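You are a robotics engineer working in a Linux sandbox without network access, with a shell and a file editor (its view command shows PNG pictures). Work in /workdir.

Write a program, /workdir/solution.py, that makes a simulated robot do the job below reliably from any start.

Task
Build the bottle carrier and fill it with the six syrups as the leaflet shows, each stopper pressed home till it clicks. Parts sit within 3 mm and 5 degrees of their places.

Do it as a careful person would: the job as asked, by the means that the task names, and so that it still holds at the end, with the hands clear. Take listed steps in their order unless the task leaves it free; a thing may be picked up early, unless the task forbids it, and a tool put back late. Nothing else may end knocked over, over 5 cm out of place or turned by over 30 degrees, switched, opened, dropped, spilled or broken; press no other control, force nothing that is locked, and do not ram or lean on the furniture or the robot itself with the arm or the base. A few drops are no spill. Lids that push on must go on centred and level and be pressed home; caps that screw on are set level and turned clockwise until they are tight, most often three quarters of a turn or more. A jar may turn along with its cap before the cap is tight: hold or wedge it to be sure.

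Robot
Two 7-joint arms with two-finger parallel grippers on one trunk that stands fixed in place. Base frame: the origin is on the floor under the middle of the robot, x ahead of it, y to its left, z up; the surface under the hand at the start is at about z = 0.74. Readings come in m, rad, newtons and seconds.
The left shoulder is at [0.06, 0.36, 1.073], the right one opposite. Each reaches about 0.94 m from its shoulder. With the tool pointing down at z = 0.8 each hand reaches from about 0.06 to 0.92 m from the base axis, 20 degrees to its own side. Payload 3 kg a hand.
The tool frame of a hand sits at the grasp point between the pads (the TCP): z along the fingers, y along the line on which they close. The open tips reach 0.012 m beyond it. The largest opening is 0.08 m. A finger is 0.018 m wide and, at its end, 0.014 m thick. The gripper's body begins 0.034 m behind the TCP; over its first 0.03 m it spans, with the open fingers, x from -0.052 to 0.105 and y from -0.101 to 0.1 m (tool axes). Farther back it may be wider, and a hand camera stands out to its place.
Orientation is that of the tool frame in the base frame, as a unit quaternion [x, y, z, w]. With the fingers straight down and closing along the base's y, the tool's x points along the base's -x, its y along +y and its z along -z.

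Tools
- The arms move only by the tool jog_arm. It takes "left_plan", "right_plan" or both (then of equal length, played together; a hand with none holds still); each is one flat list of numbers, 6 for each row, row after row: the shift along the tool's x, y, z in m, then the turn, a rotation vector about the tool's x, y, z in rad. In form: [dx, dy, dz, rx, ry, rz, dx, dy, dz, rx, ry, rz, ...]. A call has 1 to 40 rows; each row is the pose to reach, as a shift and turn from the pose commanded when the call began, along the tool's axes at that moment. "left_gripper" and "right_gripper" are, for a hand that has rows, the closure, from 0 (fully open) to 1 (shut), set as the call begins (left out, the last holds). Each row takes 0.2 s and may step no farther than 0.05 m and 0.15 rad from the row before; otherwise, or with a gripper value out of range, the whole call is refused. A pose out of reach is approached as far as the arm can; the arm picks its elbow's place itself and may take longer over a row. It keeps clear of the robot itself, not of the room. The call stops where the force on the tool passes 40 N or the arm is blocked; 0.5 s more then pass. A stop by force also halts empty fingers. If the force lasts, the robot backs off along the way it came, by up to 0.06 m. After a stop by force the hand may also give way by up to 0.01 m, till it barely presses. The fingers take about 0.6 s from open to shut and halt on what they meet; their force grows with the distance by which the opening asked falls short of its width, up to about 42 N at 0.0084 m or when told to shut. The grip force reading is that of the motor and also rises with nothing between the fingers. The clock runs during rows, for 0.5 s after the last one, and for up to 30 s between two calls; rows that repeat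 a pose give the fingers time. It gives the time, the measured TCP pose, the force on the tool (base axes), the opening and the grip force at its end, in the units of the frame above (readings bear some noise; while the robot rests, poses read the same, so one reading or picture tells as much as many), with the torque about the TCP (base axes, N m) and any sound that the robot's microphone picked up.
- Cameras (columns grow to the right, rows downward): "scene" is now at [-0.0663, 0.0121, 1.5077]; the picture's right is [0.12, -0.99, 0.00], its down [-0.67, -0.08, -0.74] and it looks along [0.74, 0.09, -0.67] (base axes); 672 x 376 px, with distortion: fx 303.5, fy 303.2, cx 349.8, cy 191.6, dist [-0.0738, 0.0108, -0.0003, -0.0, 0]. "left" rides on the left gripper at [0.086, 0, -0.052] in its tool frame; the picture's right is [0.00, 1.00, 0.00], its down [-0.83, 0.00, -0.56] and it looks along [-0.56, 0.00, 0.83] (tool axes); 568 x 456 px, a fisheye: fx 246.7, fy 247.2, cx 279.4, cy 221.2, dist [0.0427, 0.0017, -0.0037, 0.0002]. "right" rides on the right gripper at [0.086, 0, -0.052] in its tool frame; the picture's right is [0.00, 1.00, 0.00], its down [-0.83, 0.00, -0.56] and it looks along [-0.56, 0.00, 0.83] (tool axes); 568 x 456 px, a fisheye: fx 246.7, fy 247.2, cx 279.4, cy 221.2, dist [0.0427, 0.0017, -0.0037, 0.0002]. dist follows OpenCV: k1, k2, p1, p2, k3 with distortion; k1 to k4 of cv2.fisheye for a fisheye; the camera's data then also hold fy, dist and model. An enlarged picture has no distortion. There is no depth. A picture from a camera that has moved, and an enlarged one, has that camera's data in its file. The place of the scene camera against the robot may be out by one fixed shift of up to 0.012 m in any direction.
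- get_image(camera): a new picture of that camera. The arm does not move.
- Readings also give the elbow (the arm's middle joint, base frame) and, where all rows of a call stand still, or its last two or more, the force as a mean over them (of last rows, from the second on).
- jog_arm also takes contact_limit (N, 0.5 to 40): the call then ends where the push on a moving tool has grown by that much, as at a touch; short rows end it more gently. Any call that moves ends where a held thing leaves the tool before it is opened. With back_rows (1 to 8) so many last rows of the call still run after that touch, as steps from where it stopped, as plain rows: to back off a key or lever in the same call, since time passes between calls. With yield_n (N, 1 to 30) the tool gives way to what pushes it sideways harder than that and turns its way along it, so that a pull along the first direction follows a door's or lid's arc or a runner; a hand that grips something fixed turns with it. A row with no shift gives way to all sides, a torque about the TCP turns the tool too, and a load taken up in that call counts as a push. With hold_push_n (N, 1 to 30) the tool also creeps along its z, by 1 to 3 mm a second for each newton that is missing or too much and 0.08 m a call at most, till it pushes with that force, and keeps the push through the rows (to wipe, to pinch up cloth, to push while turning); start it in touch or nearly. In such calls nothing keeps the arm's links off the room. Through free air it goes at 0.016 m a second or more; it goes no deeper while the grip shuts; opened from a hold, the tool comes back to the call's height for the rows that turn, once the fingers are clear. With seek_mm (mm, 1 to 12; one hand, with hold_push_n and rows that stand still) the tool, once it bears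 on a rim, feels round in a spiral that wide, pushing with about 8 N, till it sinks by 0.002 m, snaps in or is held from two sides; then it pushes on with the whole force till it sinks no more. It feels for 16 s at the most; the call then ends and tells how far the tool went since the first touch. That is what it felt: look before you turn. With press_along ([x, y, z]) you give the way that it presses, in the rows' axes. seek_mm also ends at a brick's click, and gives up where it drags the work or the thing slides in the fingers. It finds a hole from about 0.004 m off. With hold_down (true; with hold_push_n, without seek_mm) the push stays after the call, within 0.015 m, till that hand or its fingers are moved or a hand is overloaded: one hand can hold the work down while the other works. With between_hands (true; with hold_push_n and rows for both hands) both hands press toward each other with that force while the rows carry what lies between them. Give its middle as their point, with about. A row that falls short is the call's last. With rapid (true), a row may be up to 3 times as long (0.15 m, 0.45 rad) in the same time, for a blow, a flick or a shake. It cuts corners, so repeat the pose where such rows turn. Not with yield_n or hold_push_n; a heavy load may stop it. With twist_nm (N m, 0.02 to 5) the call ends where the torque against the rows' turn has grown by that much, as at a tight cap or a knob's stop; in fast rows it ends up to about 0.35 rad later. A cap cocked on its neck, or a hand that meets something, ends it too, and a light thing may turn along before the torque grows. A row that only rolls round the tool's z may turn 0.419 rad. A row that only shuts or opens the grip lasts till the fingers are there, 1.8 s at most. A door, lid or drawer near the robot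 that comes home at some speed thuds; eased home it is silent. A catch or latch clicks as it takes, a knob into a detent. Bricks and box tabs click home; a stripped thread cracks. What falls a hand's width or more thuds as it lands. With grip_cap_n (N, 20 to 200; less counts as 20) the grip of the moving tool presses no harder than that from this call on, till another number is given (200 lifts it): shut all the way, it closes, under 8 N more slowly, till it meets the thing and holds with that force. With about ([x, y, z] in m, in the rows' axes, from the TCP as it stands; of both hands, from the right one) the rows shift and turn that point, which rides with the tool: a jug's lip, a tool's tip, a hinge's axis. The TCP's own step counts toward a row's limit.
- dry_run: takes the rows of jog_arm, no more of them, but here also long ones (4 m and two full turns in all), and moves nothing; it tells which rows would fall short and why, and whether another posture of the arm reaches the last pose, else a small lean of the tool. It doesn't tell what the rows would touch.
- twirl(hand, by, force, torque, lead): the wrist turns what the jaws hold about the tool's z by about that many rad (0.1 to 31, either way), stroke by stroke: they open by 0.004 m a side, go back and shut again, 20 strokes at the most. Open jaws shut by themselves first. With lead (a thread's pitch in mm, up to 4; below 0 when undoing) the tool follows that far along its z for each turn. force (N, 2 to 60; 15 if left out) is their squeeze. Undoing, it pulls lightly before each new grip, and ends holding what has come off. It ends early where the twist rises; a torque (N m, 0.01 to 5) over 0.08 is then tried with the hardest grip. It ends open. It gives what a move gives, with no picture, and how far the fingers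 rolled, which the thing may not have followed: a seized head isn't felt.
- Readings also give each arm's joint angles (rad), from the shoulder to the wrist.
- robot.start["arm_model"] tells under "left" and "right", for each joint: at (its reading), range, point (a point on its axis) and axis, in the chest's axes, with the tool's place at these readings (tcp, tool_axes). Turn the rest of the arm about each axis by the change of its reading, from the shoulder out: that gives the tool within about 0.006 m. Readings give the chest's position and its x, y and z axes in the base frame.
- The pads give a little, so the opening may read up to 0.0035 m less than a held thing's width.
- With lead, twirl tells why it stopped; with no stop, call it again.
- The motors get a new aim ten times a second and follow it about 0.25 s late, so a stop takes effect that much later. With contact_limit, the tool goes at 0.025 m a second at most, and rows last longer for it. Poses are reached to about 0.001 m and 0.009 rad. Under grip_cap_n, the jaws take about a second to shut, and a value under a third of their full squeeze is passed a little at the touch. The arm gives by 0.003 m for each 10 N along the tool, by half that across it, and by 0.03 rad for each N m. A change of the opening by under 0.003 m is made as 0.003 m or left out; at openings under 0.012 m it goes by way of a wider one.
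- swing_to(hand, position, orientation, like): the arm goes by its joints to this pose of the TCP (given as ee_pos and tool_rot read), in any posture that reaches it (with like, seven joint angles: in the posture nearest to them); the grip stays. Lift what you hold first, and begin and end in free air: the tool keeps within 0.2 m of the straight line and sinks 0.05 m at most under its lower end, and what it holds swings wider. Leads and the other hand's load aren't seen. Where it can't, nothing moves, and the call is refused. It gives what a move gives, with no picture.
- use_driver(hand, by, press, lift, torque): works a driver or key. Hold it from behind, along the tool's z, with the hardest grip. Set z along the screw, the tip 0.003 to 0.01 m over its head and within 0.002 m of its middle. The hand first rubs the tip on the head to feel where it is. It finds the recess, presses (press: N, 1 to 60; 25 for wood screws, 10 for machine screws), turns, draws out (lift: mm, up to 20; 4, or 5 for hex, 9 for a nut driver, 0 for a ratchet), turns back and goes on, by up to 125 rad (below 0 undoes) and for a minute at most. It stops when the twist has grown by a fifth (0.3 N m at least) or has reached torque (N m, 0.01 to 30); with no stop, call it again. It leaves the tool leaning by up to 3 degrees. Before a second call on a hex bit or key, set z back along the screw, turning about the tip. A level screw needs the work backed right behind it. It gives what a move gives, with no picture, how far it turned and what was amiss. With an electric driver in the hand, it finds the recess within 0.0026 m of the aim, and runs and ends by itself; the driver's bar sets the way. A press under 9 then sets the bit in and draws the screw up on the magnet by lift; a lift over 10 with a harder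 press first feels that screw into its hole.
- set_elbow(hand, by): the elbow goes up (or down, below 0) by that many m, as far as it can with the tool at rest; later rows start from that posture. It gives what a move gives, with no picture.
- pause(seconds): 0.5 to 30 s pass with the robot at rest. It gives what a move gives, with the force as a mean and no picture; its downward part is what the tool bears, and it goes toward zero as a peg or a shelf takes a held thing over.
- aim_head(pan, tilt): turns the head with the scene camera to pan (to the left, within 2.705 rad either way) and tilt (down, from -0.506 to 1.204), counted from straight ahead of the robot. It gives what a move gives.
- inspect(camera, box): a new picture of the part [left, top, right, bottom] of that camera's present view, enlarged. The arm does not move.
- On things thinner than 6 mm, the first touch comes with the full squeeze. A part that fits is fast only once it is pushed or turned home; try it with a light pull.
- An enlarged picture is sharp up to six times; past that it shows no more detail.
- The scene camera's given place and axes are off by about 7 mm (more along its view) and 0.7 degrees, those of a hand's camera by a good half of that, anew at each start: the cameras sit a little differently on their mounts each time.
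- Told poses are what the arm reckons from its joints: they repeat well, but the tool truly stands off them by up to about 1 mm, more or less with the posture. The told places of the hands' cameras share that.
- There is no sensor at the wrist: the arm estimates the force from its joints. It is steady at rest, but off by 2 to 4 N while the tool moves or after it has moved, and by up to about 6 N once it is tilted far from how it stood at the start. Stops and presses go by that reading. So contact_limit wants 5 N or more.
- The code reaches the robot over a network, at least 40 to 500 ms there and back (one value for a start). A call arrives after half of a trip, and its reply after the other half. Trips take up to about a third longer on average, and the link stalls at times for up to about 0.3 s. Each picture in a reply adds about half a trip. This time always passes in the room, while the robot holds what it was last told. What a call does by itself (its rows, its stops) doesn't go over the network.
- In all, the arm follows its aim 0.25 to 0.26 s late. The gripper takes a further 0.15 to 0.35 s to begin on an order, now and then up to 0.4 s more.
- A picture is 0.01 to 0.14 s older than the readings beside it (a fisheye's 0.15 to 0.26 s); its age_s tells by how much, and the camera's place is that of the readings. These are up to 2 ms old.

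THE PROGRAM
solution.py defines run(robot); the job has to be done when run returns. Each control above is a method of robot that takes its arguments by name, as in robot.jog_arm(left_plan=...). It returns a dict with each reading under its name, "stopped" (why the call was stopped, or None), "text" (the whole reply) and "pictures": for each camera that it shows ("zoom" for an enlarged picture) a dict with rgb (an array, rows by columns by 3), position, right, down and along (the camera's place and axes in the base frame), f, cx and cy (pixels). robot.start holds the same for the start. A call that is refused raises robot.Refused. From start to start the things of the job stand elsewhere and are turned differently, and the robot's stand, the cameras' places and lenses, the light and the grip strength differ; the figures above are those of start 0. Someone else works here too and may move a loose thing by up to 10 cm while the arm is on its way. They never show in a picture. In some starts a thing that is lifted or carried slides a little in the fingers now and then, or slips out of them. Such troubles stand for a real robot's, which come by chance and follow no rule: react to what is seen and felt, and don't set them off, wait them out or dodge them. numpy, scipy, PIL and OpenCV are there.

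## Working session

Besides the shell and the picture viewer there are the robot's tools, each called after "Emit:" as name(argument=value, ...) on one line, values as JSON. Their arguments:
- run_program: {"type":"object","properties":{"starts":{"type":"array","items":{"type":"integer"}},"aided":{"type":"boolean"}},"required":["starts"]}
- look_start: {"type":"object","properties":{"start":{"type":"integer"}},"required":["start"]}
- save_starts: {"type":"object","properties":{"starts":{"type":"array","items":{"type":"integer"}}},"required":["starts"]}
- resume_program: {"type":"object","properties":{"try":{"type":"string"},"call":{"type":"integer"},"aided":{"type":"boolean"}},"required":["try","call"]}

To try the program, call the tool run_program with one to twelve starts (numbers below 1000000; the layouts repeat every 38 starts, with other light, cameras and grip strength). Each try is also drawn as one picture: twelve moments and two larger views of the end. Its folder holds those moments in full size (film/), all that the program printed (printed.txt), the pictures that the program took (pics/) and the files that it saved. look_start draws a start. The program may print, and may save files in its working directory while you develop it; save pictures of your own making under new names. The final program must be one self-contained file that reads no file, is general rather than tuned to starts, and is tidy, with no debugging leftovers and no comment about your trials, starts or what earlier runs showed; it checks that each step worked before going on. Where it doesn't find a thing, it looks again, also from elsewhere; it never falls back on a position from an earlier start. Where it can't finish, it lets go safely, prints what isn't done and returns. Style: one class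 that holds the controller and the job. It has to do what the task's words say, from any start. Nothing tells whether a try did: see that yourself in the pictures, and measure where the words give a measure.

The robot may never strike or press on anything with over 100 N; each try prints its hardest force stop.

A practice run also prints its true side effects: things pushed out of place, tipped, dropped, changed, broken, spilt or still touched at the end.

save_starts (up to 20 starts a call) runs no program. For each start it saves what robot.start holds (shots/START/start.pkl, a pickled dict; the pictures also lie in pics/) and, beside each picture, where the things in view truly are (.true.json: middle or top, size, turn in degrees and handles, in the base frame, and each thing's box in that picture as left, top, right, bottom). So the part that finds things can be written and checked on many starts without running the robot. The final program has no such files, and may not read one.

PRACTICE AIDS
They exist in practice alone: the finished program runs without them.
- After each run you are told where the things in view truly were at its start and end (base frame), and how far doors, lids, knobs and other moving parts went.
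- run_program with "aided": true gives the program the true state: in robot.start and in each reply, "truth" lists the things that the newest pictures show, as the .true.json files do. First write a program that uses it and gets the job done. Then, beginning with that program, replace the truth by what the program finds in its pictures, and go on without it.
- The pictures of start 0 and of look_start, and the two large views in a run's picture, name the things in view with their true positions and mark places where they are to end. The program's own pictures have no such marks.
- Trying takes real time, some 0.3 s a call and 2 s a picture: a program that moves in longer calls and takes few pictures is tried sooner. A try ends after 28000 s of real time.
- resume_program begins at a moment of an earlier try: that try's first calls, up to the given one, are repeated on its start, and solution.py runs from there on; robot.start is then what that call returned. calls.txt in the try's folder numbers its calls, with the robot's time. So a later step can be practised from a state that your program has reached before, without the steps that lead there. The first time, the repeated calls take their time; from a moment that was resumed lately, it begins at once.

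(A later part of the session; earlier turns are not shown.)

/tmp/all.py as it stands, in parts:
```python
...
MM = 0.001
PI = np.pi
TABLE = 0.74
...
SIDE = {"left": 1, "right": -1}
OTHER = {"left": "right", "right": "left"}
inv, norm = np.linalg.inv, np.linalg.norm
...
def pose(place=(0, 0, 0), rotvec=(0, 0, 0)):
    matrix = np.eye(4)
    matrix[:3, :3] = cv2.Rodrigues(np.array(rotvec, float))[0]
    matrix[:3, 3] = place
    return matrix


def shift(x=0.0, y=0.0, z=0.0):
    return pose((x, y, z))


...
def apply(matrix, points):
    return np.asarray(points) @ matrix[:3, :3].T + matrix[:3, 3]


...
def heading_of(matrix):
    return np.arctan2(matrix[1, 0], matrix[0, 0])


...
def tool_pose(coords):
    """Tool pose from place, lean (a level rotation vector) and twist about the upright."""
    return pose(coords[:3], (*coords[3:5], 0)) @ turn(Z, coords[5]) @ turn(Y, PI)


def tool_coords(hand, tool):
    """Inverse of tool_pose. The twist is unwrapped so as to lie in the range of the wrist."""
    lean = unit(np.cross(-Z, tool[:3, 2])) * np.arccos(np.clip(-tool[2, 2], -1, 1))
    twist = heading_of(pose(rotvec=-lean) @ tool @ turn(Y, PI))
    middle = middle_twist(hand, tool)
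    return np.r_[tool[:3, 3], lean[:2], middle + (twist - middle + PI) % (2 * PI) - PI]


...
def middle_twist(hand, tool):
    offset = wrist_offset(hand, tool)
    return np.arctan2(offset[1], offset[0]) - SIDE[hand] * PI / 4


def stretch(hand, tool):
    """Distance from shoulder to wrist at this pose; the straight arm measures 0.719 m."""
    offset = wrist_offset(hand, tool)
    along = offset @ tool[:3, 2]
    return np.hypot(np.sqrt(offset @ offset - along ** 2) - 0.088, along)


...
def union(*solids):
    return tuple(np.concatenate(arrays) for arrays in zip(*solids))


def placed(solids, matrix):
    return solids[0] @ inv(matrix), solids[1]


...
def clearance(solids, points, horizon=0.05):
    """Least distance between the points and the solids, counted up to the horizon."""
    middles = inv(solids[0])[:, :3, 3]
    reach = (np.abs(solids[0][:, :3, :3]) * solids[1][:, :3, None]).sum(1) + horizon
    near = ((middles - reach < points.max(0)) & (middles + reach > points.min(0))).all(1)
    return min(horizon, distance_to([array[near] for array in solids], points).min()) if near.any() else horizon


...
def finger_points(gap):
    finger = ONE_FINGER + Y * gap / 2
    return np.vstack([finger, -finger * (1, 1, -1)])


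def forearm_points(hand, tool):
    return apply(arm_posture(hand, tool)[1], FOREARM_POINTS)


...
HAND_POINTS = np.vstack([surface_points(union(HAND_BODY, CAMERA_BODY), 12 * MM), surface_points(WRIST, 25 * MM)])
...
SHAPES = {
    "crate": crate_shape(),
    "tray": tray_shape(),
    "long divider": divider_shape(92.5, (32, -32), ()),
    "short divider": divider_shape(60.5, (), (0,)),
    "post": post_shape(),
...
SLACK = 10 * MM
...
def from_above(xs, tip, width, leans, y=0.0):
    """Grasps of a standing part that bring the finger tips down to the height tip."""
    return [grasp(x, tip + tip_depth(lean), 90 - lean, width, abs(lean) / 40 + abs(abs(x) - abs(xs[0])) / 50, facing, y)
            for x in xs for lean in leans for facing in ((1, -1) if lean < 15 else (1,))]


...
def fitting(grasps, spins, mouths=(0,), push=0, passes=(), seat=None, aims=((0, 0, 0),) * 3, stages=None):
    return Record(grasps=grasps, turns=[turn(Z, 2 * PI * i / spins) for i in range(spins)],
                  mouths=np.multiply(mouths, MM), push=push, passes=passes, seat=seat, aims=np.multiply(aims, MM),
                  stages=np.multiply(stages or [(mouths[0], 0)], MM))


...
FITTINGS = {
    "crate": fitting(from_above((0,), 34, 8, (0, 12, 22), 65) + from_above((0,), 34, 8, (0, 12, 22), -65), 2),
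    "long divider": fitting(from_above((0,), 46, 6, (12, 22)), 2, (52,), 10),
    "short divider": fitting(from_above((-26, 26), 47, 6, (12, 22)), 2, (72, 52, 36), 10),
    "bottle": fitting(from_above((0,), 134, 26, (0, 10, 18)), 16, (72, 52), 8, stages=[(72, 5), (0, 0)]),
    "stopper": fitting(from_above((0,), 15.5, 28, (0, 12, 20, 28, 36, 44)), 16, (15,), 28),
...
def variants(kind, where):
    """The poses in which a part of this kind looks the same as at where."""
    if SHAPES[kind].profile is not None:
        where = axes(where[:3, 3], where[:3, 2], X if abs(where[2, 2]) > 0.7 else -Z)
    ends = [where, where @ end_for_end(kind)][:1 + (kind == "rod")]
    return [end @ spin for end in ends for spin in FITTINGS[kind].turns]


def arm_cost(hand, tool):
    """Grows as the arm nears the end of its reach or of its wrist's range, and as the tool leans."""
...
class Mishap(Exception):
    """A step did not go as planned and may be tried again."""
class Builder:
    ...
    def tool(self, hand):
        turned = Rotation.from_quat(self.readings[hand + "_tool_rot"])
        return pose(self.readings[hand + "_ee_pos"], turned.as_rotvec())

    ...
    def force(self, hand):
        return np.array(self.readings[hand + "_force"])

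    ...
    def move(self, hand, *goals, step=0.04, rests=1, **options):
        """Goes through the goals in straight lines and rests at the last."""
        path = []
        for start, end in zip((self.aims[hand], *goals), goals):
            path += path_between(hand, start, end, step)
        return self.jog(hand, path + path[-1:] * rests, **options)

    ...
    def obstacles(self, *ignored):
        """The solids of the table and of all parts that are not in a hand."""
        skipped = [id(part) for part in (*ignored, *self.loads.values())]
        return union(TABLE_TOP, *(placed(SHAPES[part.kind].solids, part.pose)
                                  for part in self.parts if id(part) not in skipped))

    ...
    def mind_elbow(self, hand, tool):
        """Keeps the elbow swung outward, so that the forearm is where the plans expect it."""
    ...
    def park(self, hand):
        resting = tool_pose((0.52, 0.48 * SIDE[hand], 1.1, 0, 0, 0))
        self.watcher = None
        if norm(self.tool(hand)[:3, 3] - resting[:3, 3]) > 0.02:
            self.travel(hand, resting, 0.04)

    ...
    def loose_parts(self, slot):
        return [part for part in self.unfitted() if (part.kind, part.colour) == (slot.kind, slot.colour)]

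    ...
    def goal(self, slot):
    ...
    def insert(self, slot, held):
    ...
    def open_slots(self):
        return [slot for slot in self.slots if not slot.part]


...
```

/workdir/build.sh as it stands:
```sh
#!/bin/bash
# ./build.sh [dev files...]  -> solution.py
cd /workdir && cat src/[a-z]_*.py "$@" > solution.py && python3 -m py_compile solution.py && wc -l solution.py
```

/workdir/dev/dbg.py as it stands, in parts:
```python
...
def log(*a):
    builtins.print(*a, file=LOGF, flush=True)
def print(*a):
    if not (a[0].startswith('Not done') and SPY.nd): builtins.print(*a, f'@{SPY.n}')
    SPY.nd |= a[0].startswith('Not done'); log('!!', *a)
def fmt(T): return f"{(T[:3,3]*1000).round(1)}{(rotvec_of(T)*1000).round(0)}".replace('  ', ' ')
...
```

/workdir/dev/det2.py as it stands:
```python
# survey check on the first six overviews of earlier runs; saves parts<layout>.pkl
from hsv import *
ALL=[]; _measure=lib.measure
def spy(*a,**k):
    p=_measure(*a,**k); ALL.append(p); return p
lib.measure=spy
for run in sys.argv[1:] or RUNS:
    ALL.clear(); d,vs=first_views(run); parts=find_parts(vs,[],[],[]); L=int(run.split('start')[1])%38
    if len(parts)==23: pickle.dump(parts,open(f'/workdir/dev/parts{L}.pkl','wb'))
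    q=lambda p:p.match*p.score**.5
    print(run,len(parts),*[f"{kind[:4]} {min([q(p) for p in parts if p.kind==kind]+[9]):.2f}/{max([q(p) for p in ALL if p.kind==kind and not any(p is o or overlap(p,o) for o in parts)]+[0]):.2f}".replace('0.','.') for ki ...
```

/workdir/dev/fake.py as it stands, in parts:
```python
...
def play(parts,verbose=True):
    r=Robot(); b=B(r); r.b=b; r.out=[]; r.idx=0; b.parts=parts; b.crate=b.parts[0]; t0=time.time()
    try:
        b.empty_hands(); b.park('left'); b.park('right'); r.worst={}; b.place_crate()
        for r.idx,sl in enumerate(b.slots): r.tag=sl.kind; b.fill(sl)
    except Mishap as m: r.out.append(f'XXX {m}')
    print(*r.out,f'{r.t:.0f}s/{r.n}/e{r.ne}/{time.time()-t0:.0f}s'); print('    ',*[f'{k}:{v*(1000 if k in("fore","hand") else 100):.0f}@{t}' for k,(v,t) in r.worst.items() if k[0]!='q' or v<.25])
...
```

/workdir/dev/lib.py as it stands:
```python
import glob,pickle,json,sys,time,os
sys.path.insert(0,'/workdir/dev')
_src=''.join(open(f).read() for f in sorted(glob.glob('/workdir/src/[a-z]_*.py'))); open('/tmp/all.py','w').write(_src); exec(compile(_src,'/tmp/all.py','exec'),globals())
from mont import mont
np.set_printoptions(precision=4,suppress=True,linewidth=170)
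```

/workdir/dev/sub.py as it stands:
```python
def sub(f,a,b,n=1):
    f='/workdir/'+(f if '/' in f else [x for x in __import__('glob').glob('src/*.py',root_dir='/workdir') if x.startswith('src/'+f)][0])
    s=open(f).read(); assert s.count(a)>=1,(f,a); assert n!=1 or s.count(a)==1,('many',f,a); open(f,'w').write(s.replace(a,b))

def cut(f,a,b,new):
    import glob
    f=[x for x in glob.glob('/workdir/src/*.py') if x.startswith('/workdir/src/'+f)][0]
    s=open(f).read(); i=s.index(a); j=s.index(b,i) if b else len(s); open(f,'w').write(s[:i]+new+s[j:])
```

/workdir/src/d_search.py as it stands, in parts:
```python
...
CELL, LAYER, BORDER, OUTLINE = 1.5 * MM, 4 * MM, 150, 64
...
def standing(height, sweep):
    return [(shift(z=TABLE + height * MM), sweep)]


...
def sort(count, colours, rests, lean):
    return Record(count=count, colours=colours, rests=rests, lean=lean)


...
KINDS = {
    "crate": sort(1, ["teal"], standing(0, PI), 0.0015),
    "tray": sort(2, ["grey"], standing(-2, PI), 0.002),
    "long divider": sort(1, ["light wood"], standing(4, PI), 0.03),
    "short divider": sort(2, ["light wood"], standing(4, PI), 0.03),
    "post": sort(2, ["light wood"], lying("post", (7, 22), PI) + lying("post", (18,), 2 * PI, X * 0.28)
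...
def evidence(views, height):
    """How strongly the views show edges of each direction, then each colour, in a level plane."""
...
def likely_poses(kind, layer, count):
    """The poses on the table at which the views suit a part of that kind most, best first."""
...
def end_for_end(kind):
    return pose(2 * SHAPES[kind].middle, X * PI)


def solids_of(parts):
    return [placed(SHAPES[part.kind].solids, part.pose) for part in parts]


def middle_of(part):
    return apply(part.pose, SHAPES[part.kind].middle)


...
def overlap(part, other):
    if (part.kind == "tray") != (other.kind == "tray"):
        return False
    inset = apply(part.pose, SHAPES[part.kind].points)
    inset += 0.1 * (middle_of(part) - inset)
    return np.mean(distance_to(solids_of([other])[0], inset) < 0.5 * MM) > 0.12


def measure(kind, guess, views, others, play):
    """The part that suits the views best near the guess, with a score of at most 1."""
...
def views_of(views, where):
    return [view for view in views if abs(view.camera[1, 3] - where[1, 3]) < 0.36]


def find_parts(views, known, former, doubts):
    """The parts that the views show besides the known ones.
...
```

```bash
cd /workdir/dev && python3 - <<'EOF'
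import sys; sys.path.insert(0,'/workdir/dev')
from sub import sub,cut
sub('d','''def sort(count, colours, rests, lean):
    return Record(count=count, colours=colours, rests=rests, lean=lean)
''','''def sort(count, colours, rests, lean, sure=0.5):
    return Record(count=count, colours=colours, rests=rests, lean=lean, sure=sure)
''')
sub('d','''# through which each has to be tried, and how far they may lean from those.''','''# through which each has to be tried, how far they may lean from those, and the merit from which
# a find is sure.''')
sub('d','standing(-2, PI), 0.002)','standing(-2, PI), 0.002, 0.35)')
cut('d','def find_parts(',None,'''def find_parts(views, known, former, doubts, bold):
    """The parts that the views show besides the known ones; if bold, also those that are not sure.

    They are sought all over the table and where the former ones were. What looks like one of the
    doubts counts for less.
    """
    def missing(kind):
        return KINDS[kind].count - sum(part.kind == kind for part in parts)

    def take(least):
        for part in sorted(found, key=lambda part: -part.merit):
            if missing(part.kind) and part.merit > least(part) and not any(overlap(part, other) for other in parts):
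                parts.append(part)

    layer, parts, found = cache(lambda level: evidence(views, level * LAYER)), list(known), []
    for kind in filter(missing, KINDS):
        others = solids_of(part for part in parts if part.kind != "tray")
        guesses = [(part.match, part.pose) for part in former if part.kind == kind]
        for match, guess in guesses + likely_poses(kind, layer, 2 * missing(kind) + 6):
            for variant in (np.eye(4), end_for_end(kind))[:1 + (kind == "post")]:
                part = measure(kind, guess @ variant, views_of(views, guess), others, 3 * MM)
                doubted = sum(doubt.kind == kind and overlap(part, doubt) for doubt in doubts)
                part.match, part.merit = match, match * part.score ** 0.5 * 0.85 ** doubted
                found.append(part)
        take(lambda part: KINDS[part.kind].sure)
    if bold:
        take(lambda part: 0.3)
    return parts[len(known):]
''')
sub('f','find_parts(views, self.parts, former, self.doubts)','find_parts(views, self.parts, former, self.doubts, again)')
EOF
sed -i 's/find_parts(vs,\[\],\[\],\[\])/find_parts(vs,[],[],[],0)/' det.py det2.py
python3 - <<'EOF'
import os; os.chdir('/workdir/dev')
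from show import *
for L in range(20):
    f=f'parts{L}.pkl'
    if not os.path.exists(f): continue
    P=pickle.load(open(f,'rb')); T=sorted([p for p in P if p.kind=='tray'],key=lambda p:p.pose[1,3]); c=P[0]
    m=lambda k:[ (middle_of(p)[:2]*1000).round().astype(int).tolist() for p in P if p.kind==k]
    B=np.array(m('bottle')); S=np.array(m('stopper'))
    print(L,'trays',[(int(t.pose[0,3]*1000),int(t.pose[1,3]*1000),round(np.degrees(heading_of(t.pose))%180)) for t in T],'crate',m('crate'),round(np.degrees(heading_of(c.pose))%180),'long',m('long divider'),'posts',m('post'),'rod',m('rod'),'bott',B.min(0),B.max(0))
EOF
```

```text
0 trays [(739, -161, 0), (738, 455, 180)] crate [[799, 142]] 68 long [[770, -80]] posts [[770, -184], [797, -290]] rod [[770, -121]] bott [620 459] [801 555]
1 trays [(735, -305, 2), (738, 304, 0)] crate [[710, 14]] 17 long [[764, -225]] posts [[767, -328], [811, -417]] rod [[765, -266]] bott [619 309] [799 405]
2 trays [(738, -177, 3), (737, 434, 178)] crate [[712, 157]] 22 long [[763, -95]] posts [[768, -198], [779, -328]] rod [[765, -136]] bott [618 436] [803 539]
3 trays [(719, -189, 1), (742, 420, 3)] crate [[775, 100]] 15 long [[747, -108]] posts [[749, -211], [786, -323]] rod [[748, -148]] bott [616 410] [797 523]
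4 trays [(730, -251, 4), (738, 354, 0)] crate [[724, 40]] 17 long [[754, -176]] posts [[761, -280], [833, -393]] rod [[757, -217]] bott [619 359] [799 454]
5 trays [(739, -206, 180), (734, 420, 0)] crate [[750, 62]] 16 long [[769, -127]] posts [[769, -230], [775, -343]] rod [[769, -168]] bott [613 424] [794 521]
6 trays [(786, -244, 177), (779, 352, 178)] crate [[761, 65]] 32 long [[822, -167]] posts [[864, -399], [816, -270]] rod [[819, -208]] bott [659 355] [842 456]
7 trays [(781, -247, 177), (792, 355, 0)] crate [[795, 64]] 19 long [[816, -171]] posts [[806, -353], [811, -274]] rod [[814, -211]] bott [670 360] [851 456]
8 trays [(732, -230, 3), (747, 390, 0)] crate [[770, 93]] 20 long [[760, -150]] posts [[765, -254], [729, -435]] rod [[762, -192]] bott [627 394] [807 490]
9 trays [(793, -191, 2), (774, 397, 1)] crate [[745, 117]] 168 long [[819, -112]] posts [[823, -215], [818, -289]] rod [[821, -152]] bott [652 400] [834 498]
10 trays [(790, -255, 180), (781, 372, 4)] crate [[770, 57]] 112 long [[819, -177]] posts [[710, -440], [819, -279]] rod [[819, -217]] bott [653 368] [840 475]
11 trays [(741, -181, 179), (735, 423, 2)] crate [[768, 86]] 161 long [[774, -105]] posts [[777, -219], [749, -403]] rod [[773, -146]] bott [610 424] [794 526]
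12 trays [(786, -194, 178), (789, 405, 0)] crate [[782, 108]] 127 long [[819, -121]] posts [[816, -224], [843, -345]] rod [[818, -162]] bott [669 409] [849 504]
13 trays [(771, -143, 178), (789, 463, 3)] crate [[796, 153]] 154 long [[805, -66]] posts [[828, -272], [802, -167]] rod [[804, -105]] bott [662 461] [847 566]
14 trays [(783, -186, 3), (791, 431, 3)] crate [[782, 97]] 21 long [[810, -105]] posts [[815, -208], [828, -379]] rod [[812, -146]] bott [665 430] [849 534]
15 trays [(730, -282, 178), (733, 335, 3)] crate [[739, -8]] 19 long [[764, -205]] posts [[793, -458], [761, -308]] rod [[762, -245]] bott [609 334] [793 438]
19 trays [(738, -197, 1), (735, 438, 3)] crate [[721, 115]] 62 long [[768, -118]] posts [[769, -221], [766, -361]] rod [[768, -159]] bott [612 438] [796 541]
```

```bash
cd /workdir/dev && python3 - <<'EOF'
import sys; sys.path.insert(0,'/workdir/dev')
from sub import sub,cut
sub('e','fitting(from_above((0,), 46, 6, (12, 22)), 2, (52,), 10)','fitting(from_above((0, -16, 16, -52, 52), 46, 6, (12, 22)), 2, (52,), 10)')
sub('h','''        goals = [pose(np.mean(trays, axis=0) * (1, 1, 0) + (x, y, TABLE), Z * PI / 2)
                 for x in (-0.095, -0.07, -0.045, -0.02) for y in (0, -0.02, 0.02)]
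''','''        middle = np.mean(trays, axis=0)
        nearest, handiest = max(0.64, middle[0] - 0.12), np.clip(0.08 - middle[1], -0.025, 0.025)
        goals = [pose((nearest + x, middle[1] + y, TABLE), Z * PI / 2)
                 for x in (0, 0.025, 0.05, 0.075) for y in (handiest, 0, -handiest)]
''')
sub('g','''            self.move(hand, before)
            raise Mishap(f"the {part.kind} was not''','''            self.move(hand, before)
            self.doubts.append(part)
            raise Mishap(f"the {part.kind} was not''')
EOF
cat > reach.py <<'EOF'
# python3 reach.py L:x:y ... : the stand-in on layout L shifted so that the trays' middle is at x, y
from fake import *
for a in sys.argv[1:]:
    L,x,y=a.split(':'); parts=pickle.load(open(f'/workdir/dev/parts{L}.pkl','rb'))
    m=np.mean([p.pose[:3,3] for p in parts if p.kind=='tray'],0); d=shift(float(x)-m[0],float(y)-m[1])
    for p in parts: p.pose=d@shift(z=max(0.0,TABLE-apply(p.pose,SHAPES[p.kind].points)[:,2].min()))@p.pose
    print(a,end=' '); play(parts); sys.stdout.flush()
EOF
(python3 reach.py 13:0.78:0.16 13:0.8:0.19 0:0.8:0.19 10:0.8:0.19 12:0.8:-0.03 15:0.8:-0.03 6:0.8:0.08 3:0.8:0.08 > /tmp/r1.txt 2>&1 &) ; python3 reach.py 13:0.72:0.19 2:0.72:0.19 1:0.72:-0.03 8:0.72:-0.03 4:0.8:-0.03 14:0.8:0.19 9:0.8:0.19 11:0.8:0.19; sleep 10; cat /tmp/r1.txt
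```

```text
13:0.72:0.19 cr0.0/90 lo0.9/78 sh0.8/68 sh0.8/68 bo0.0/90 bo0.1/90 bo0.0/90 bo0.0/90 bo0.0/90 bo0.3/80 st0.0/90 st0.0/90 st0.0/90 st0.0/90 st0.3/90 st0.9/70 po5.0/-24 XXX the place of the post is out of reach 609s/286/e22/13s
     fore:44@stopper14 hand:14@long divider0 sw-:13@post15 sw+:-68@short divider2
2:0.72:0.19 cr0.0/90 lo0.8/78 sh0.8/68 sh0.8/68 bo0.0/90 bo0.0/90 bo0.0/90 bo0.0/90 bo0.0/90 bo0.3/80 st0.0/90 st0.0/90 st0.0/90 st0.0/90 st0.1/90 st0.5/78 po5.1/-24 XXX the place of the post is out of reach 600s/283/e19/12s
     fore:50@stopper14 hand:14@long divider0 sw-:13@post15 sw+:-72@long divider0
1:0.72:-0.03 cr0.1/90 lo0.4/78 sh0.3/78 sh0.3/78 bo0.2/90 bo0.0/90 bo0.0/90 bo0.0/90 bo0.0/90 bo0.0/90 st0.2/90 st0.0/90 st0.0/90 st0.0/90 st0.3/78 st1.0/62 po6.0/0 po3.2/0 pe3.1/0 pe1.9/27 ro0.0/16 904s/424/e40/19s
     fore:47@stopper11 hand:8@peg17 sw-:-19@long divider0 sw+:-81@post16
8:0.72:-0.03 cr0.1/90 lo0.4/78 sh0.3/78 sh0.3/78 bo0.2/90 bo0.0/90 bo0.0/90 bo0.0/90 bo0.0/90 bo0.0/90 st0.2/90 st0.0/90 st0.0/90 st0.0/90 st0.3/78 st1.1/62 po1.2/14 po3.0/0 pe3.2/0 pe1.9/27 ro0.0/16 845s/390/e32/17s
     fore:49@stopper14 hand:8@peg17 sw-:-19@post15 sw+:-81@post16
4:0.8:-0.03 cr0.9/78 lo0.4/78 sh0.3/78 sh0.7/78 bo0.4/80 bo0.9/72 bo0.2/90 bo0.0/90 bo0.0/90 bo0.9/72 st0.4/78 st0.0/90 st0.3/90 st0.8/78 st1.5/54 XXX no stopper can be reached 524s/245/e16/10s
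     fore:43@stopper12 hand:14@long divider0 sw-:-13@long divider0 sw+:-58@0
14:0.8:0.19 cr0.0/90 lo1.9/78 sh1.4/68 XXX no short divider can be reached 119s/57/e5/2s
     fore:124@long divider0 hand:18@short divider1 sw-:24@short divider1 sw+:-66@long divider0
9:0.8:0.19 cr0.0/90 lo2.9/78 sh1.4/68 XXX no short divider can be reached 120s/57/e5/2s
     fore:113@0 hand:11@long divider0 sw-:24@short divider1 sw+:-65@long divider0
11:0.8:0.19 cr1.4/78 lo2.7/78 sh1.4/68 XXX no short divider can be reached 128s/59/e5/3s
     fore:126@long divider0 hand:12@long divider0 sw-:-6@long divider0 sw+:-69@0
13:0.78:0.16 cr0.4/90 lo1.2/78 sh0.7/78 sh1.9/68 bo0.0/90 bo0.7/72 bo0.0/90 bo0.0/90 bo0.0/90 bo1.0/72 st0.0/90 st0.0/90 st0.0/90 st0.3/78 st1.0/62 st2.2/46 po1.1/14 po3.4/-12 pe3.1/0 pe1.9/27 ro0.6/16 884s/400/e41/21s
     q2:10@post16 fore:42@stopper14 hand:7@rod19 sw-:-0@post16 sw+:-91@post16
13:0.8:0.19 cr0.7/78 lo2.7/78 sh1.4/68 XXX no short divider can be reached 128s/59/e5/2s
     fore:126@long divider0 hand:12@long divider0 sw-:-7@long divider0 sw+:-67@0
0:0.8:0.19 cr0.4/90 lo2.1/78 sh1.4/68 XXX no short divider can be reached 123s/59/e6/2s
     fore:126@long divider0 hand:16@long divider0 sw-:-30@long divider0 sw+:-66@long divider0
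10:0.8:0.19 cr0.0/90 lo2.2/78 sh1.4/68 XXX no short divider can be reached 118s/56/e4/2s
     fore:125@long divider0 hand:18@short divider1 sw-:24@short divider1 sw+:-65@short divider1
12:0.8:-0.03 cr0.2/90 lo0.5/78 sh0.4/78 sh1.1/68 bo0.4/80 bo0.8/72 bo0.2/90 bo0.0/90 bo0.0/90 bo0.8/72 st0.4/78 st0.0/90 st0.2/90 st0.9/78 st1.4/62 XXX no stopper can be reached 528s/242/e15/10s
     fore:40@stopper12 hand:13@stopper12 sw-:20@short divider1 sw+:-58@long divider0
15:0.8:-0.03 cr1.8/68 lo0.5/78 sh0.4/78 sh1.0/68 bo0.4/80 bo0.9/72 bo0.2/90 bo0.0/90 bo0.0/90 bo0.7/80 st0.4/78 st0.0/90 st0.2/90 st0.8/70 st1.5/62 XXX no stopper can be reached 526s/243/e13/9s
     fore:40@stopper12 hand:12@0 sw-:20@short divider1 sw+:-57@long divider0
6:0.8:0.08 cr0.0/90 lo1.1/78 sh0.4/78 sh2.0/68 bo0.0/90 bo0.7/72 bo0.0/90 bo0.0/90 bo0.0/90 bo1.0/72 st0.1/90 st0.0/90 st0.2/90 st0.3/78 st1.0/62 st2.2/46 po6.6/-12 po5.5/-12k-0.1 pe3.1/0 pe1.9/27 ro0.0/16 925s/423/e38/19s
     q2:25@stopper14 fore:40@stopper12 hand:8@peg17 sw-:-20@long divider0 sw+:-78@post16
3:0.8:0.08 cr1.2/78 lo0.7/78 sh0.4/78 sh1.2/68 bo0.0/90 bo0.8/72 bo0.0/90 bo0.0/90 bo0.0/90 bo1.1/72 st0.1/90 st0.0/90 st0.0/90 st0.6/78 st1.4/62 XXX no stopper can be reached 535s/247/e16/10s
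     fore:46@stopper12 hand:16@bottle4 sw-:-12@long divider0 sw+:-61@0
```

```bash
cd /workdir/dev && python3 - <<'EOF'
import sys; sys.path.insert(0,'/workdir/dev')
from sub import sub,cut
sub('e','from_above((0, -16, 16, -52, 52), 46, 6, (12, 22))','from_above((0, -16, 16, -52, 52), 46, 6, (12, 22, 32))')
sub('e','from_above((-26, 26), 47, 6, (12, 22))','from_above((-26, 26), 47, 6, (12, 22, 32))')
EOF
cat > reach.py <<'EOF'
# python3 reach.py L:x:y ... : the stand-in on layout L shifted so that the trays' middle is at x, y
from fake import *
import fake
def tell(hand,T,w,around):
    return f"st{stretch(hand,T):.3f} tw{tool_coords(hand,T)[5]-middle_twist(hand,T):.1f} arm{arm_cost(hand,T):.1f} fing{1000*clearance(around, apply(T, finger_points(w + SLACK)), 0.004):.1f} body{1000*clearance(around, apply(T, HAND_POINTS), 0.015):.1f} fore{1000*clearance(around, forearm_points(hand,T), 0.04):.0f}"
def why(b):
    sl=b.open_slots()[0]; goal=b.goal(sl)
    for p in b.loose_parts(sl)+[l for l in b.loads.values() if l]:
        print('part',fmt(p.pose))
        for held in FITTINGS[sl.kind].grasps:
            print(' grasp',held.pose[:3,3]*1000,round(np.degrees(held.slope)),held.pose[0,0].round(2),end='')
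            for nm,W,around in (('pick',variants(p.kind,p.pose),b.obstacles()),('goal',variants(p.kind,goal),union(b.obstacles(p),placed(SHAPES[p.kind].solids,goal)))):
                w=min(W,key=lambda w:min(arm_cost(sl.hand,w@held.pose),50+stretch(sl.hand,w@held.pose)))
                print('  ',nm,tell(sl.hand,w@held.pose,held.width,around),end='')
            print()
_fill=B.fill
def fill(s,sl):
    try: _fill(s,sl)
    except Mishap:
        if os.environ.get('WHY'): why(s)
        raise
B.fill=fill
for a in sys.argv[1:]:
    L,x,y=a.split(':'); parts=pickle.load(open(f'/workdir/dev/parts{L}.pkl','rb'))
    m=np.mean([p.pose[:3,3] for p in parts if p.kind=='tray'],0); d=shift(float(x)-m[0],float(y)-m[1])
    for p in parts: p.pose=d@shift(z=max(0.0,TABLE-apply(p.pose,SHAPES[p.kind].points)[:,2].min()))@p.pose
    print(a,end=' '); play(parts); sys.stdout.flush()
EOF
WHY=1 python3 reach.py 13:0.72:0.19 3:0.8:0.08 13:0.8:0.19
```

```text
13:0.72:0.19 part [ 882.11 -278.66  766.13] [-2076.9   339.   2059.4]
 grasp [ -4.3545   0.     205.    ] 20 0.34   pick st0.516 tw-1.4 arm0.1 fing2.0 body3.4 fore40   goal st0.542 tw-2.7 arminf fing4.0 body15.0 fore40
 grasp [ -3.8208   0.     205.    ] 14 0.24   pick st0.528 tw-1.4 arm0.1 fing1.9 body11.7 fore40   goal st0.542 tw-2.7 arminf fing4.0 body15.0 fore40
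 grasp [ -9.1545   0.     205.    ] 20 0.34   pick st0.515 tw-1.4 arm0.1 fing4.0 body7.1 fore40   goal st0.540 tw-2.7 arminf fing4.0 body15.0 fore40
 grasp [ -8.6208   0.     205.    ] 14 0.24   pick st0.527 tw-1.4 arm0.1 fing4.0 body15.0 fore40   goal st0.540 tw-2.7 arminf fing4.0 body15.0 fore40
 grasp [ -4.3545   0.     195.    ] 20 0.34   pick st0.524 tw-1.4 arm0.1 fing2.1 body9.0 fore40   goal st0.543 tw-2.7 arminf fing4.0 body15.0 fore40
 grasp [ -3.8208   0.     195.    ] 14 0.24   pick st0.536 tw-1.3 arm0.1 fing2.1 body15.0 fore40   goal st0.543 tw-2.7 arminf fing4.0 body15.0 fore40
 grasp [ -9.1545   0.     195.    ] 20 0.34   pick st0.523 tw-1.4 arm0.1 fing4.0 body12.9 fore40   goal st0.541 tw-2.7 arminf fing4.0 body15.0 fore40
 grasp [ -8.6208   0.     195.    ] 14 0.24   pick st0.535 tw-1.4 arm0.1 fing4.0 body15.0 fore40   goal st0.541 tw-2.7 arminf fing4.0 body15.0 fore40
part [630.   -33.75 982.3 ] [ 301.2 -301.2 1549.7]
 grasp [ -4.3545   0.     205.    ] 20 0.34   pick st0.491 tw-2.4 arm0.3 fing4.0 body15.0 fore40   goal st0.542 tw-2.7 arminf fing4.0 body15.0 fore40
 grasp [ -3.8208   0.     205.    ] 14 0.24   pick st0.488 tw-2.4 arm0.3 fing4.0 body15.0 fore40   goal st0.542 tw-2.7 arminf fing4.0 body15.0 fore40
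 grasp [ -9.1545   0.     205.    ] 20 0.34   pick st0.490 tw-2.4 arm0.3 fing4.0 body15.0 fore40   goal st0.540 tw-2.7 arminf fing4.0 body15.0 fore40
 grasp [ -8.6208   0.     205.    ] 14 0.24   pick st0.487 tw-2.4 arm0.3 fing4.0 body15.0 fore40   goal st0.540 tw-2.7 arminf fing4.0 body15.0 fore40
 grasp [ -4.3545   0.     195.    ] 20 0.34   pick st0.490 tw-2.4 arm0.3 fing4.0 body15.0 fore40   goal st0.543 tw-2.7 arminf fing4.0 body15.0 fore40
 grasp [ -3.8208   0.     195.    ] 14 0.24   pick st0.487 tw-2.4 arm0.3 fing4.0 body15.0 fore40   goal st0.543 tw-2.7 arminf fing4.0 body15.0 fore40
 grasp [ -9.1545   0.     195.    ] 20 0.34   pick st0.489 tw-2.4 arm0.3 fing4.0 body15.0 fore40   goal st0.541 tw-2.7 arminf fing4.0 body15.0 fore40
 grasp [ -8.6208   0.     195.    ] 14 0.24   pick st0.487 tw-2.4 arm0.3 fing4.0 body15.0 fore40   goal st0.541 tw-2.7 arminf fing4.0 body15.0 fore40
cr0.0/90 lo0.9/78 sh0.8/68 sh0.8/68 bo0.0/90 bo0.1/90 bo0.0/90 bo0.0/90 bo0.0/90 bo0.3/80 st0.0/90 st0.0/90 st0.0/90 st0.0/90 st0.3/90 st0.9/70 po5.0/-24 XXX the place of the post is out of reach 609s/286/e22/11s
     fore:44@stopper14 hand:14@long divider0 sw-:13@post15 sw+:-68@short divider2
3:0.8:0.08 part [940.44 280.77 743.42] [-1.1 -0.8  0. ]
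 grasp [ 0.   0.  27.5] 90 1.0   pick st0.801 tw-2.3 arminf fing4.0 body15.0 fore40   goal st0.541 tw-0.0 arm0.0 fing4.0 body15.0 fore40
 grasp [ 0.   0.  27.5] 90 -1.0   pick st0.801 tw0.9 arminf fing4.0 body15.0 fore40   goal st0.541 tw-0.0 arm0.0 fing4.0 body15.0 fore40
 grasp [ 0.     0.    29.109] 78 0.98   pick st0.764 tw-2.3 arminf fing4.0 body15.0 fore40   goal st0.573 tw0.0 arm0.0 fing4.0 body15.0 fore40
 grasp [ 0.     0.    29.109] 78 -0.98   pick st0.764 tw0.9 arminf fing4.0 body15.0 fore40   goal st0.513 tw-0.1 arm0.0 fing4.0 body15.0 fore40
 grasp [ 0.      0.     29.8545] 70 0.94   pick st0.743 tw-2.3 arminf fing4.0 body15.0 fore40   goal st0.595 tw0.0 arm0.0 fing4.0 body15.0 fore40
 grasp [ 0.      0.     30.3206] 62 0.88   pick st0.727 tw-2.3 arminf fing4.0 body15.0 fore34   goal st0.617 tw0.1 arm0.0 fing4.0 body15.0 fore40
 grasp [ 0.      0.     30.4983] 54 0.81   pick st0.715 tw-2.3 arminf fing4.0 body15.0 fore27   goal st0.639 tw0.1 arm0.0 fing4.0 body9.8 fore40
 grasp [ 0.     0.    30.384] 46 0.72   pick st0.709 tw-2.2 arminf fing4.0 body15.0 fore40   goal st0.608 tw-0.2 arm0.0 fing4.0 body0.1 fore40
cr1.2/78 lo0.7/78 sh0.4/78 sh1.1/58 bo0.0/90 bo0.8/72 bo0.0/90 bo0.0/90 bo0.0/90 bo1.1/72 st0.1/90 st0.0/90 st0.0/90 st0.6/78 st1.4/62 XXX no stopper can be reached 532s/245/e14/9s
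     fore:46@stopper12 hand:16@bottle4 sw-:-12@long divider0 sw+:-61@0
13:0.8:0.19 part [874.86   3.9  742.9 ] [  9.9  -1.1 -36.6]
 grasp [-26.      0.     60.609] 78 0.98   pick st0.748 tw1.9 arminf fing4.0 body15.0 fore40   goal st0.657 tw1.6 arm0.2 fing4.0 body15.0 fore40
 grasp [-26.      0.     60.609] 78 -0.98   pick st0.748 tw-1.3 arminf fing4.0 body15.0 fore40   goal st0.657 tw-1.5 arm0.2 fing4.0 body15.0 fore40
 grasp [-26.       0.      61.4977] 68 0.93   pick st0.724 tw1.8 arminf fing4.0 body15.0 fore40   goal st0.636 tw1.6 arm0.1 fing4.0 body15.0 fore40
 grasp [-26.       0.      61.9459] 58 0.85   pick st0.706 tw1.8 arminf fing4.0 body15.0 fore40   goal st0.621 tw1.6 arm0.1 fing4.0 body15.0 fore40
 grasp [26.     0.    60.609] 78 0.98   pick st0.794 tw1.9 arminf fing4.0 body15.0 fore40   goal st0.696 tw1.7 arm1.3 fing4.0 body15.0 fore40
 grasp [26.     0.    60.609] 78 -0.98   pick st0.794 tw-1.2 arminf fing4.0 body15.0 fore40   goal st0.696 tw-1.5 arm1.3 fing4.0 body15.0 fore40
 grasp [26.      0.     61.4977] 68 0.93   pick st0.770 tw1.9 arminf fing4.0 body13.2 fore40   goal st0.675 tw1.6 arm0.6 fing4.0 body13.2 fore40
 grasp [26.      0.     61.9459] 58 0.85   pick st0.751 tw1.9 arminf fing4.0 body2.1 fore40   goal st0.658 tw1.6 arm0.2 fing4.0 body2.1 fore40
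cr0.7/78 lo2.7/78 sh1.3/58 XXX no short divider can be reached 130s/60/e6/2s
     fore:126@long divider0 hand:12@long divider0 sw-:-7@long divider0 sw+:-67@0
```

```bash
cd /workdir; cat dev/arm.py | head -60
```

```text
from show import *
MODEL=pickle.load(open('/workdir/shots/0/start.pkl','rb'))['arm_model']
def links(h,q):
    m=MODEL[h]; F=shift(z=1.073); P=[];A=[]
    for at,p,a,x in zip(m['at'],m['point'],m['axis'],q):
        A.append(F[:3,:3]@a); P.append(apply(F,p)); F=F@pose(p)@turn(a,x-at)@pose(-np.array(p))
    T=np.eye(4); T[:3,:3]=np.array(m['tool_axes']).T; T[:3,3]=m['tcp']
    return np.array(P),np.array(A),F@T
def swivel(h,q):
    P,A,T=links(h,q); d=unit(P[4]-P[0]); up=unit(Z-d*d[2]); out=np.cross(up,d)*SIDE[h]; e=P[3]-P[0]
    return np.degrees(np.arctan2(e@out,e@up))
def jac(h,q):
    P,A,T=links(h,q); return np.vstack([np.cross(A,T[:3,3]-P).T,A.T]),T
def goto(h,q,G):
    for _ in range(3):
        J,T=jac(h,q); e=np.r_[G[:3,3]-T[:3,3],rotvec_of(G@inv(T))]; q=q+J.T@np.linalg.solve(J@J.T+1e-5*np.eye(6),e)
    return q
def follow(h,q,*goals):
    for G in goals:
        for T in path_between(h,links(h,q)[2],G,0.01,0.04): q=goto(h,q,T)
    return q
def set_swivel(h,q,deg):
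    G=links(h,q)[2]
    for _ in range(400):
        n=np.linalg.svd(jac(h,q)[0])[2][-1]; s=swivel(h,q)
        if abs(s-deg)<0.4: break
        q=min((goto(h,q+k*0.02*n,G) for k in (1,-1)),key=lambda x:abs(swivel(h,x)-deg))
    return q
def forearm(h,q):
    P,A,T=links(h,q); a=A[5]*-SIDE[h]; f=unit(P[4]-P[3])
    return placed(union(cylinder(56,(-45,125)),block((-200,0),(-40,40),(40,125))),axes(P[4],a,A[4]*-SIDE[h]))
if __name__=='__main__':
    for r in ('10','11','12'):
        d,_=load_run(r)
        print([(k,*[round(swivel(h,st['readings'][h+'_joint angles'])) for h in HANDS]) for k,st in d['states'].items()])
    d,_=load_run('13'); q=np.array(MODEL['left']['at']); out=[]
    for r in d['reads']:
        if r['moved']==['left']:
            G=pose(r['left_ee_pos'],Rotation.from_quat(r['left_tool_rot']).as_rotvec()); q=follow('left',q,G); out.append((round(swivel('left',r['left_joint angles'])),round(swivel('left',q)))); q=np.array(r['left_joint angles'])
    print(out)
    for h in HANDS:
        s=SIDE[h]; post=placed(SHAPES['post'].solids,pose((0.644,0.1+s*0.1038,0.748),Z*PI/2)); pts=apply(pose((0.644,0.1+s*0.1038,0.748),Z*PI/2),SHAPES['post'].points)
        for roll in (0,0.15,0.3):
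            G=pose((0.644,0.1+s*0.139,0.778))@turn(Y,-roll)@axes((0,0,0),(0,-s*np.sin(.47),-np.cos(.47)),s*Y)
            q=follow(h,np.array(MODEL[h]['at']),raised(G,1.1),G)
            print(h,roll,round(swivel(h,q)),[(sw,round(1000*distance_to(forearm(h,set_swivel(h,q,sw)),pts).min())) for sw in (-10,0,10,20,30)])
        P=tool_pose((0.45,0.5*s,1.1,0,0,0)); q=follow(h,np.array(MODEL[h]['at']),P)
        for sw in (0,15,25): 
            q2=set_swivel(h,q,sw); print('park',sw,q2.round(2),links(h,q2)[0][3].round(2),round(swivel(h,follow(h,q2,raised(G,1.1),G))))
```

```bash
cd /workdir && cat > dev/_probe.py <<'EOF'
def job(b):
    log(b.robot.start['arm_model']['left']['range'])
    for hand, lean in (('left', 44), ('right', 30)):
        b.park(OTHER[hand])
        for want in (0.68, 0.697, 0.703, 0.708, 0.712, 0.716):
            mk = lambda x: tool_pose((x, 0.3 * SIDE[hand], 0.98, 0, -np.radians(lean), 0))
            x = min(np.arange(0.7, 1.1, 0.0005), key=lambda x: abs(stretch(hand, mk(x)) - want))
            b.move(hand, mk(x), step=0.02, rests=2)
            if want == 0.68: b.mind_elbow(hand, mk(x)); b.move(hand, mk(x))
            builtins.print(hand, want, fmt(inv(mk(x)) @ b.tool(hand)), b.force(hand), b.readings[hand + '_joint angles'], b.readings['stopped'], b.readings['clock'])
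            s = b.move(hand, shift(z=-0.02) @ mk(x), step=0.004, contact_limit=8)
            builtins.print('     down', round(stretch(hand, b.tool(hand)), 3), fmt(inv(shift(z=-0.02) @ mk(x)) @ b.tool(hand)), b.force(hand), s, b.readings['clock'])
def finish(b): pass
EOF
./build.sh dev/dbg.py dev/_probe.py
```

```text
1676 solution.py
```

Emit:
run_program(starts=[0])

```text
start 0: the program ran to its end; ended at 71 s after 36 calls; force stops 0; side effects: none; picture: runs/023_start0/film.png
truly, at the start (base frame, m): carrier crate middle [0.8, 0.142, 0.77], turned 68.0 degrees; handle post middle [0.77, -0.184, 0.762], turned 0.0 degrees; locking peg middle [0.61, -0.169, 0.761], turned -90.0 degrees; short divider middle [0.662, -0.041, 0.78], turned 0.0 degrees; handle post middle [0.797, -0.29, 0.762], turned 167.0 degrees; locking peg middle [0.611, -0.254, 0.761], turned -90.0 degrees; short divider middle [0.818, -0.041, 0.78], turned 0.0 degrees; long divider middle [0.77, -0.081, 0.78], turned 0.0 degrees; handle rod middle [0.77, -0.122, 0.764], turned 0.0 degrees; raspberry syrup bottle middle [0.62, 0.555, 0.826], turned -90.0 degrees; raspberry syrup bottle middle [0.8, 0.555, 0.826], turned -90.0 degrees; quince syrup bottle middle [0.71, 0.555, 0.826], turned -90.0 degrees; quince syrup bottle middle [0.71, 0.46, 0.826], turned -90.0 degrees; mint syrup bottle middle [0.8, 0.46, 0.826], turned -90.0 degrees; mint syrup bottle middle [0.62, 0.46, 0.826], turned -90.0 degrees; cork stopper middle [0.615, 0.385, 0.758], turned -90.0 degrees
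truly, at the end (base frame, m): carrier crate middle [0.8, 0.142, 0.77], turned 68.0 degrees; handle post middle [0.77, -0.184, 0.762], turned 0.0 degrees; locking peg middle [0.61, -0.169, 0.761], turned -90.0 degrees; short divider middle [0.662, -0.041, 0.78], turned 0.0 degrees; handle post middle [0.797, -0.29, 0.762], turned 167.0 degrees; locking peg middle [0.611, -0.254, 0.761], turned -90.0 degrees; short divider middle [0.818, -0.041, 0.78], turned 0.0 degrees; long divider middle [0.77, -0.081, 0.78], turned 0.0 degrees; handle rod middle [0.77, -0.122, 0.764], turned 0.0 degrees; raspberry syrup bottle middle [0.62, 0.555, 0.826], turned -90.0 degrees; raspberry syrup bottle middle [0.8, 0.555, 0.826], turned -90.0 degrees; quince syrup bottle middle [0.71, 0.555, 0.826], turned -90.0 degrees; quince syrup bottle middle [0.71, 0.46, 0.826], turned -90.0 degrees; mint syrup bottle middle [0.8, 0.46, 0.826], turned -90.0 degrees; mint syrup bottle middle [0.62, 0.46, 0.826], turned -90.0 degrees; cork stopper middle [0.615, 0.385, 0.758], turned -90.0 degrees
left 0.68 [ 0.5 -0.3 0.6][ 3.  2. -10.] [-0.6  2.7 -0.7] [-0.459, 1.234, 1.007, 1.026, -1.431, 0.63, 0.675] None 19.2
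     down 0.681 [ 0.1 -1.1 0.1][ 3.  2. -10.] [-0.8  3.1 -1.3] None 21.0
left 0.697 [0.4 0.2 0.1][4. 4. 5.] [ 1.9  2.3 -1.4] [-0.391, 1.316, 1.056, 0.866, -1.422, 0.674, 0.564] None 22.5
     down 0.698 [-0.5 -0.3 -0.4][3. 4. 1.] [ 1.1  3.1 -1.1] None 24.2
left 0.703 [-0.1 0. -0. ][3. 4. 1.] [-0.3  2.3 -1.1] [-0.349, 1.34, 1.051, 0.789, -1.391, 0.681, 0.522] None 25.7
     down 0.704 [-0. -0.8 0.1][3. 4. 1.] [-0.5  2.4  1.5] None 27.6
left 0.708 [ 0.1 -0.2 -0.2][3. 4. 1.] [0.5 3.3 0.2] [-0.311, 1.361, 1.044, 0.719, -1.36, 0.688, 0.482] None 29.1
     down 0.709 [ 0.2 -0.4 -0.2][3. 4. 1.] [0.2 3.2 0.9] None 31.0
left 0.712 [0.3 0.1 0.5][3. 4. 1.] [-2.1  3.7  0.8] [-0.269, 1.388, 1.038, 0.641, -1.328, 0.696, 0.435] None 32.4
     down 0.712 [-0.4 -0.1 0.1][ 1. -5. 2.] [1.  3.1 1.1] None 34.2
left 0.716 [-0.1 0.5 -0.2][ 1. -3. 2.] [ 0.   3.3 -2.3] [-0.227, 1.41, 1.031, 0.562, -1.3, 0.696, 0.394] None 35.6
     down 0.716 [ 0.  0. -0.1][ 1. -3. 2.] [ 0.2  2.1 -2. ] None 37.6
right 0.68 [-1.3 -1.8 -0.3][-0. -5. 6.] [-0.3 -0.3 -0.6] [-0.415, 1.098, 0.883, 1.065, -1.045, 0.81, 0.497] None 52.1
     down 0.679 [-1.2 -1.5 0.6][-0. -5. 6.] [-0.2  1.9 -0.1] None 54.2
right 0.697 [-0.4 -1. -0.1][-0. -5. 6.] [-0.1  1.  -1.3] [-0.342, 1.162, 0.867, 0.913, -1.018, 0.85, 0.433] None 55.6
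     down 0.695 [-0.4 -0.5 -0.5][-0. -5. 6.] [-0.7  0.3 -0.4] None 57.5
right 0.703 [ 0.1 -0.4 -0.6][-0. -5. 6.] [-0.7 -0.1  0.1] [-0.311, 1.183, 0.855, 0.852, -0.998, 0.864, 0.407] None 59.0
     down 0.702 [-0.7 -0.4 -0.3][ 6. -5. 0.] [-0.7  0.8 -1. ] None 60.9
right 0.708 [ 0.2 -0.1 -0.3][ 6. -5. 0.] [-1.4  1.3 -1.1] [-0.272, 1.21, 0.84, 0.778, -0.983, 0.885, 0.377] None 62.4
     down 0.706 [ 0.2 -0.1 -0. ][ 6. -5. 0.] [ 0.   0.6 -0.5] None 64.3
right 0.712 [ 0.5 -0.3 0.1][3. 4. 3.] [-0.2  1.3 -0.1] [-0.236, 1.241, 0.831, 0.698, -0.956, 0.909, 0.339] None 65.7
     down 0.712 [-0.4 -0.1 -0. ][3. 4. 3.] [-0.7  0.  -0.3] None 67.5
right 0.716 [-0.4 -0.4 -0.3][3. 4. 3.] [-1.2  0.5 -0.6] [-0.18, 1.288, 0.819, 0.576, -0.929, 0.944, 0.29] None 68.9
     down 0.715 [-0.4 -0.1 -0.1][3. 2. 3.] [-0.5  1.5  0.4] None 70.9
```

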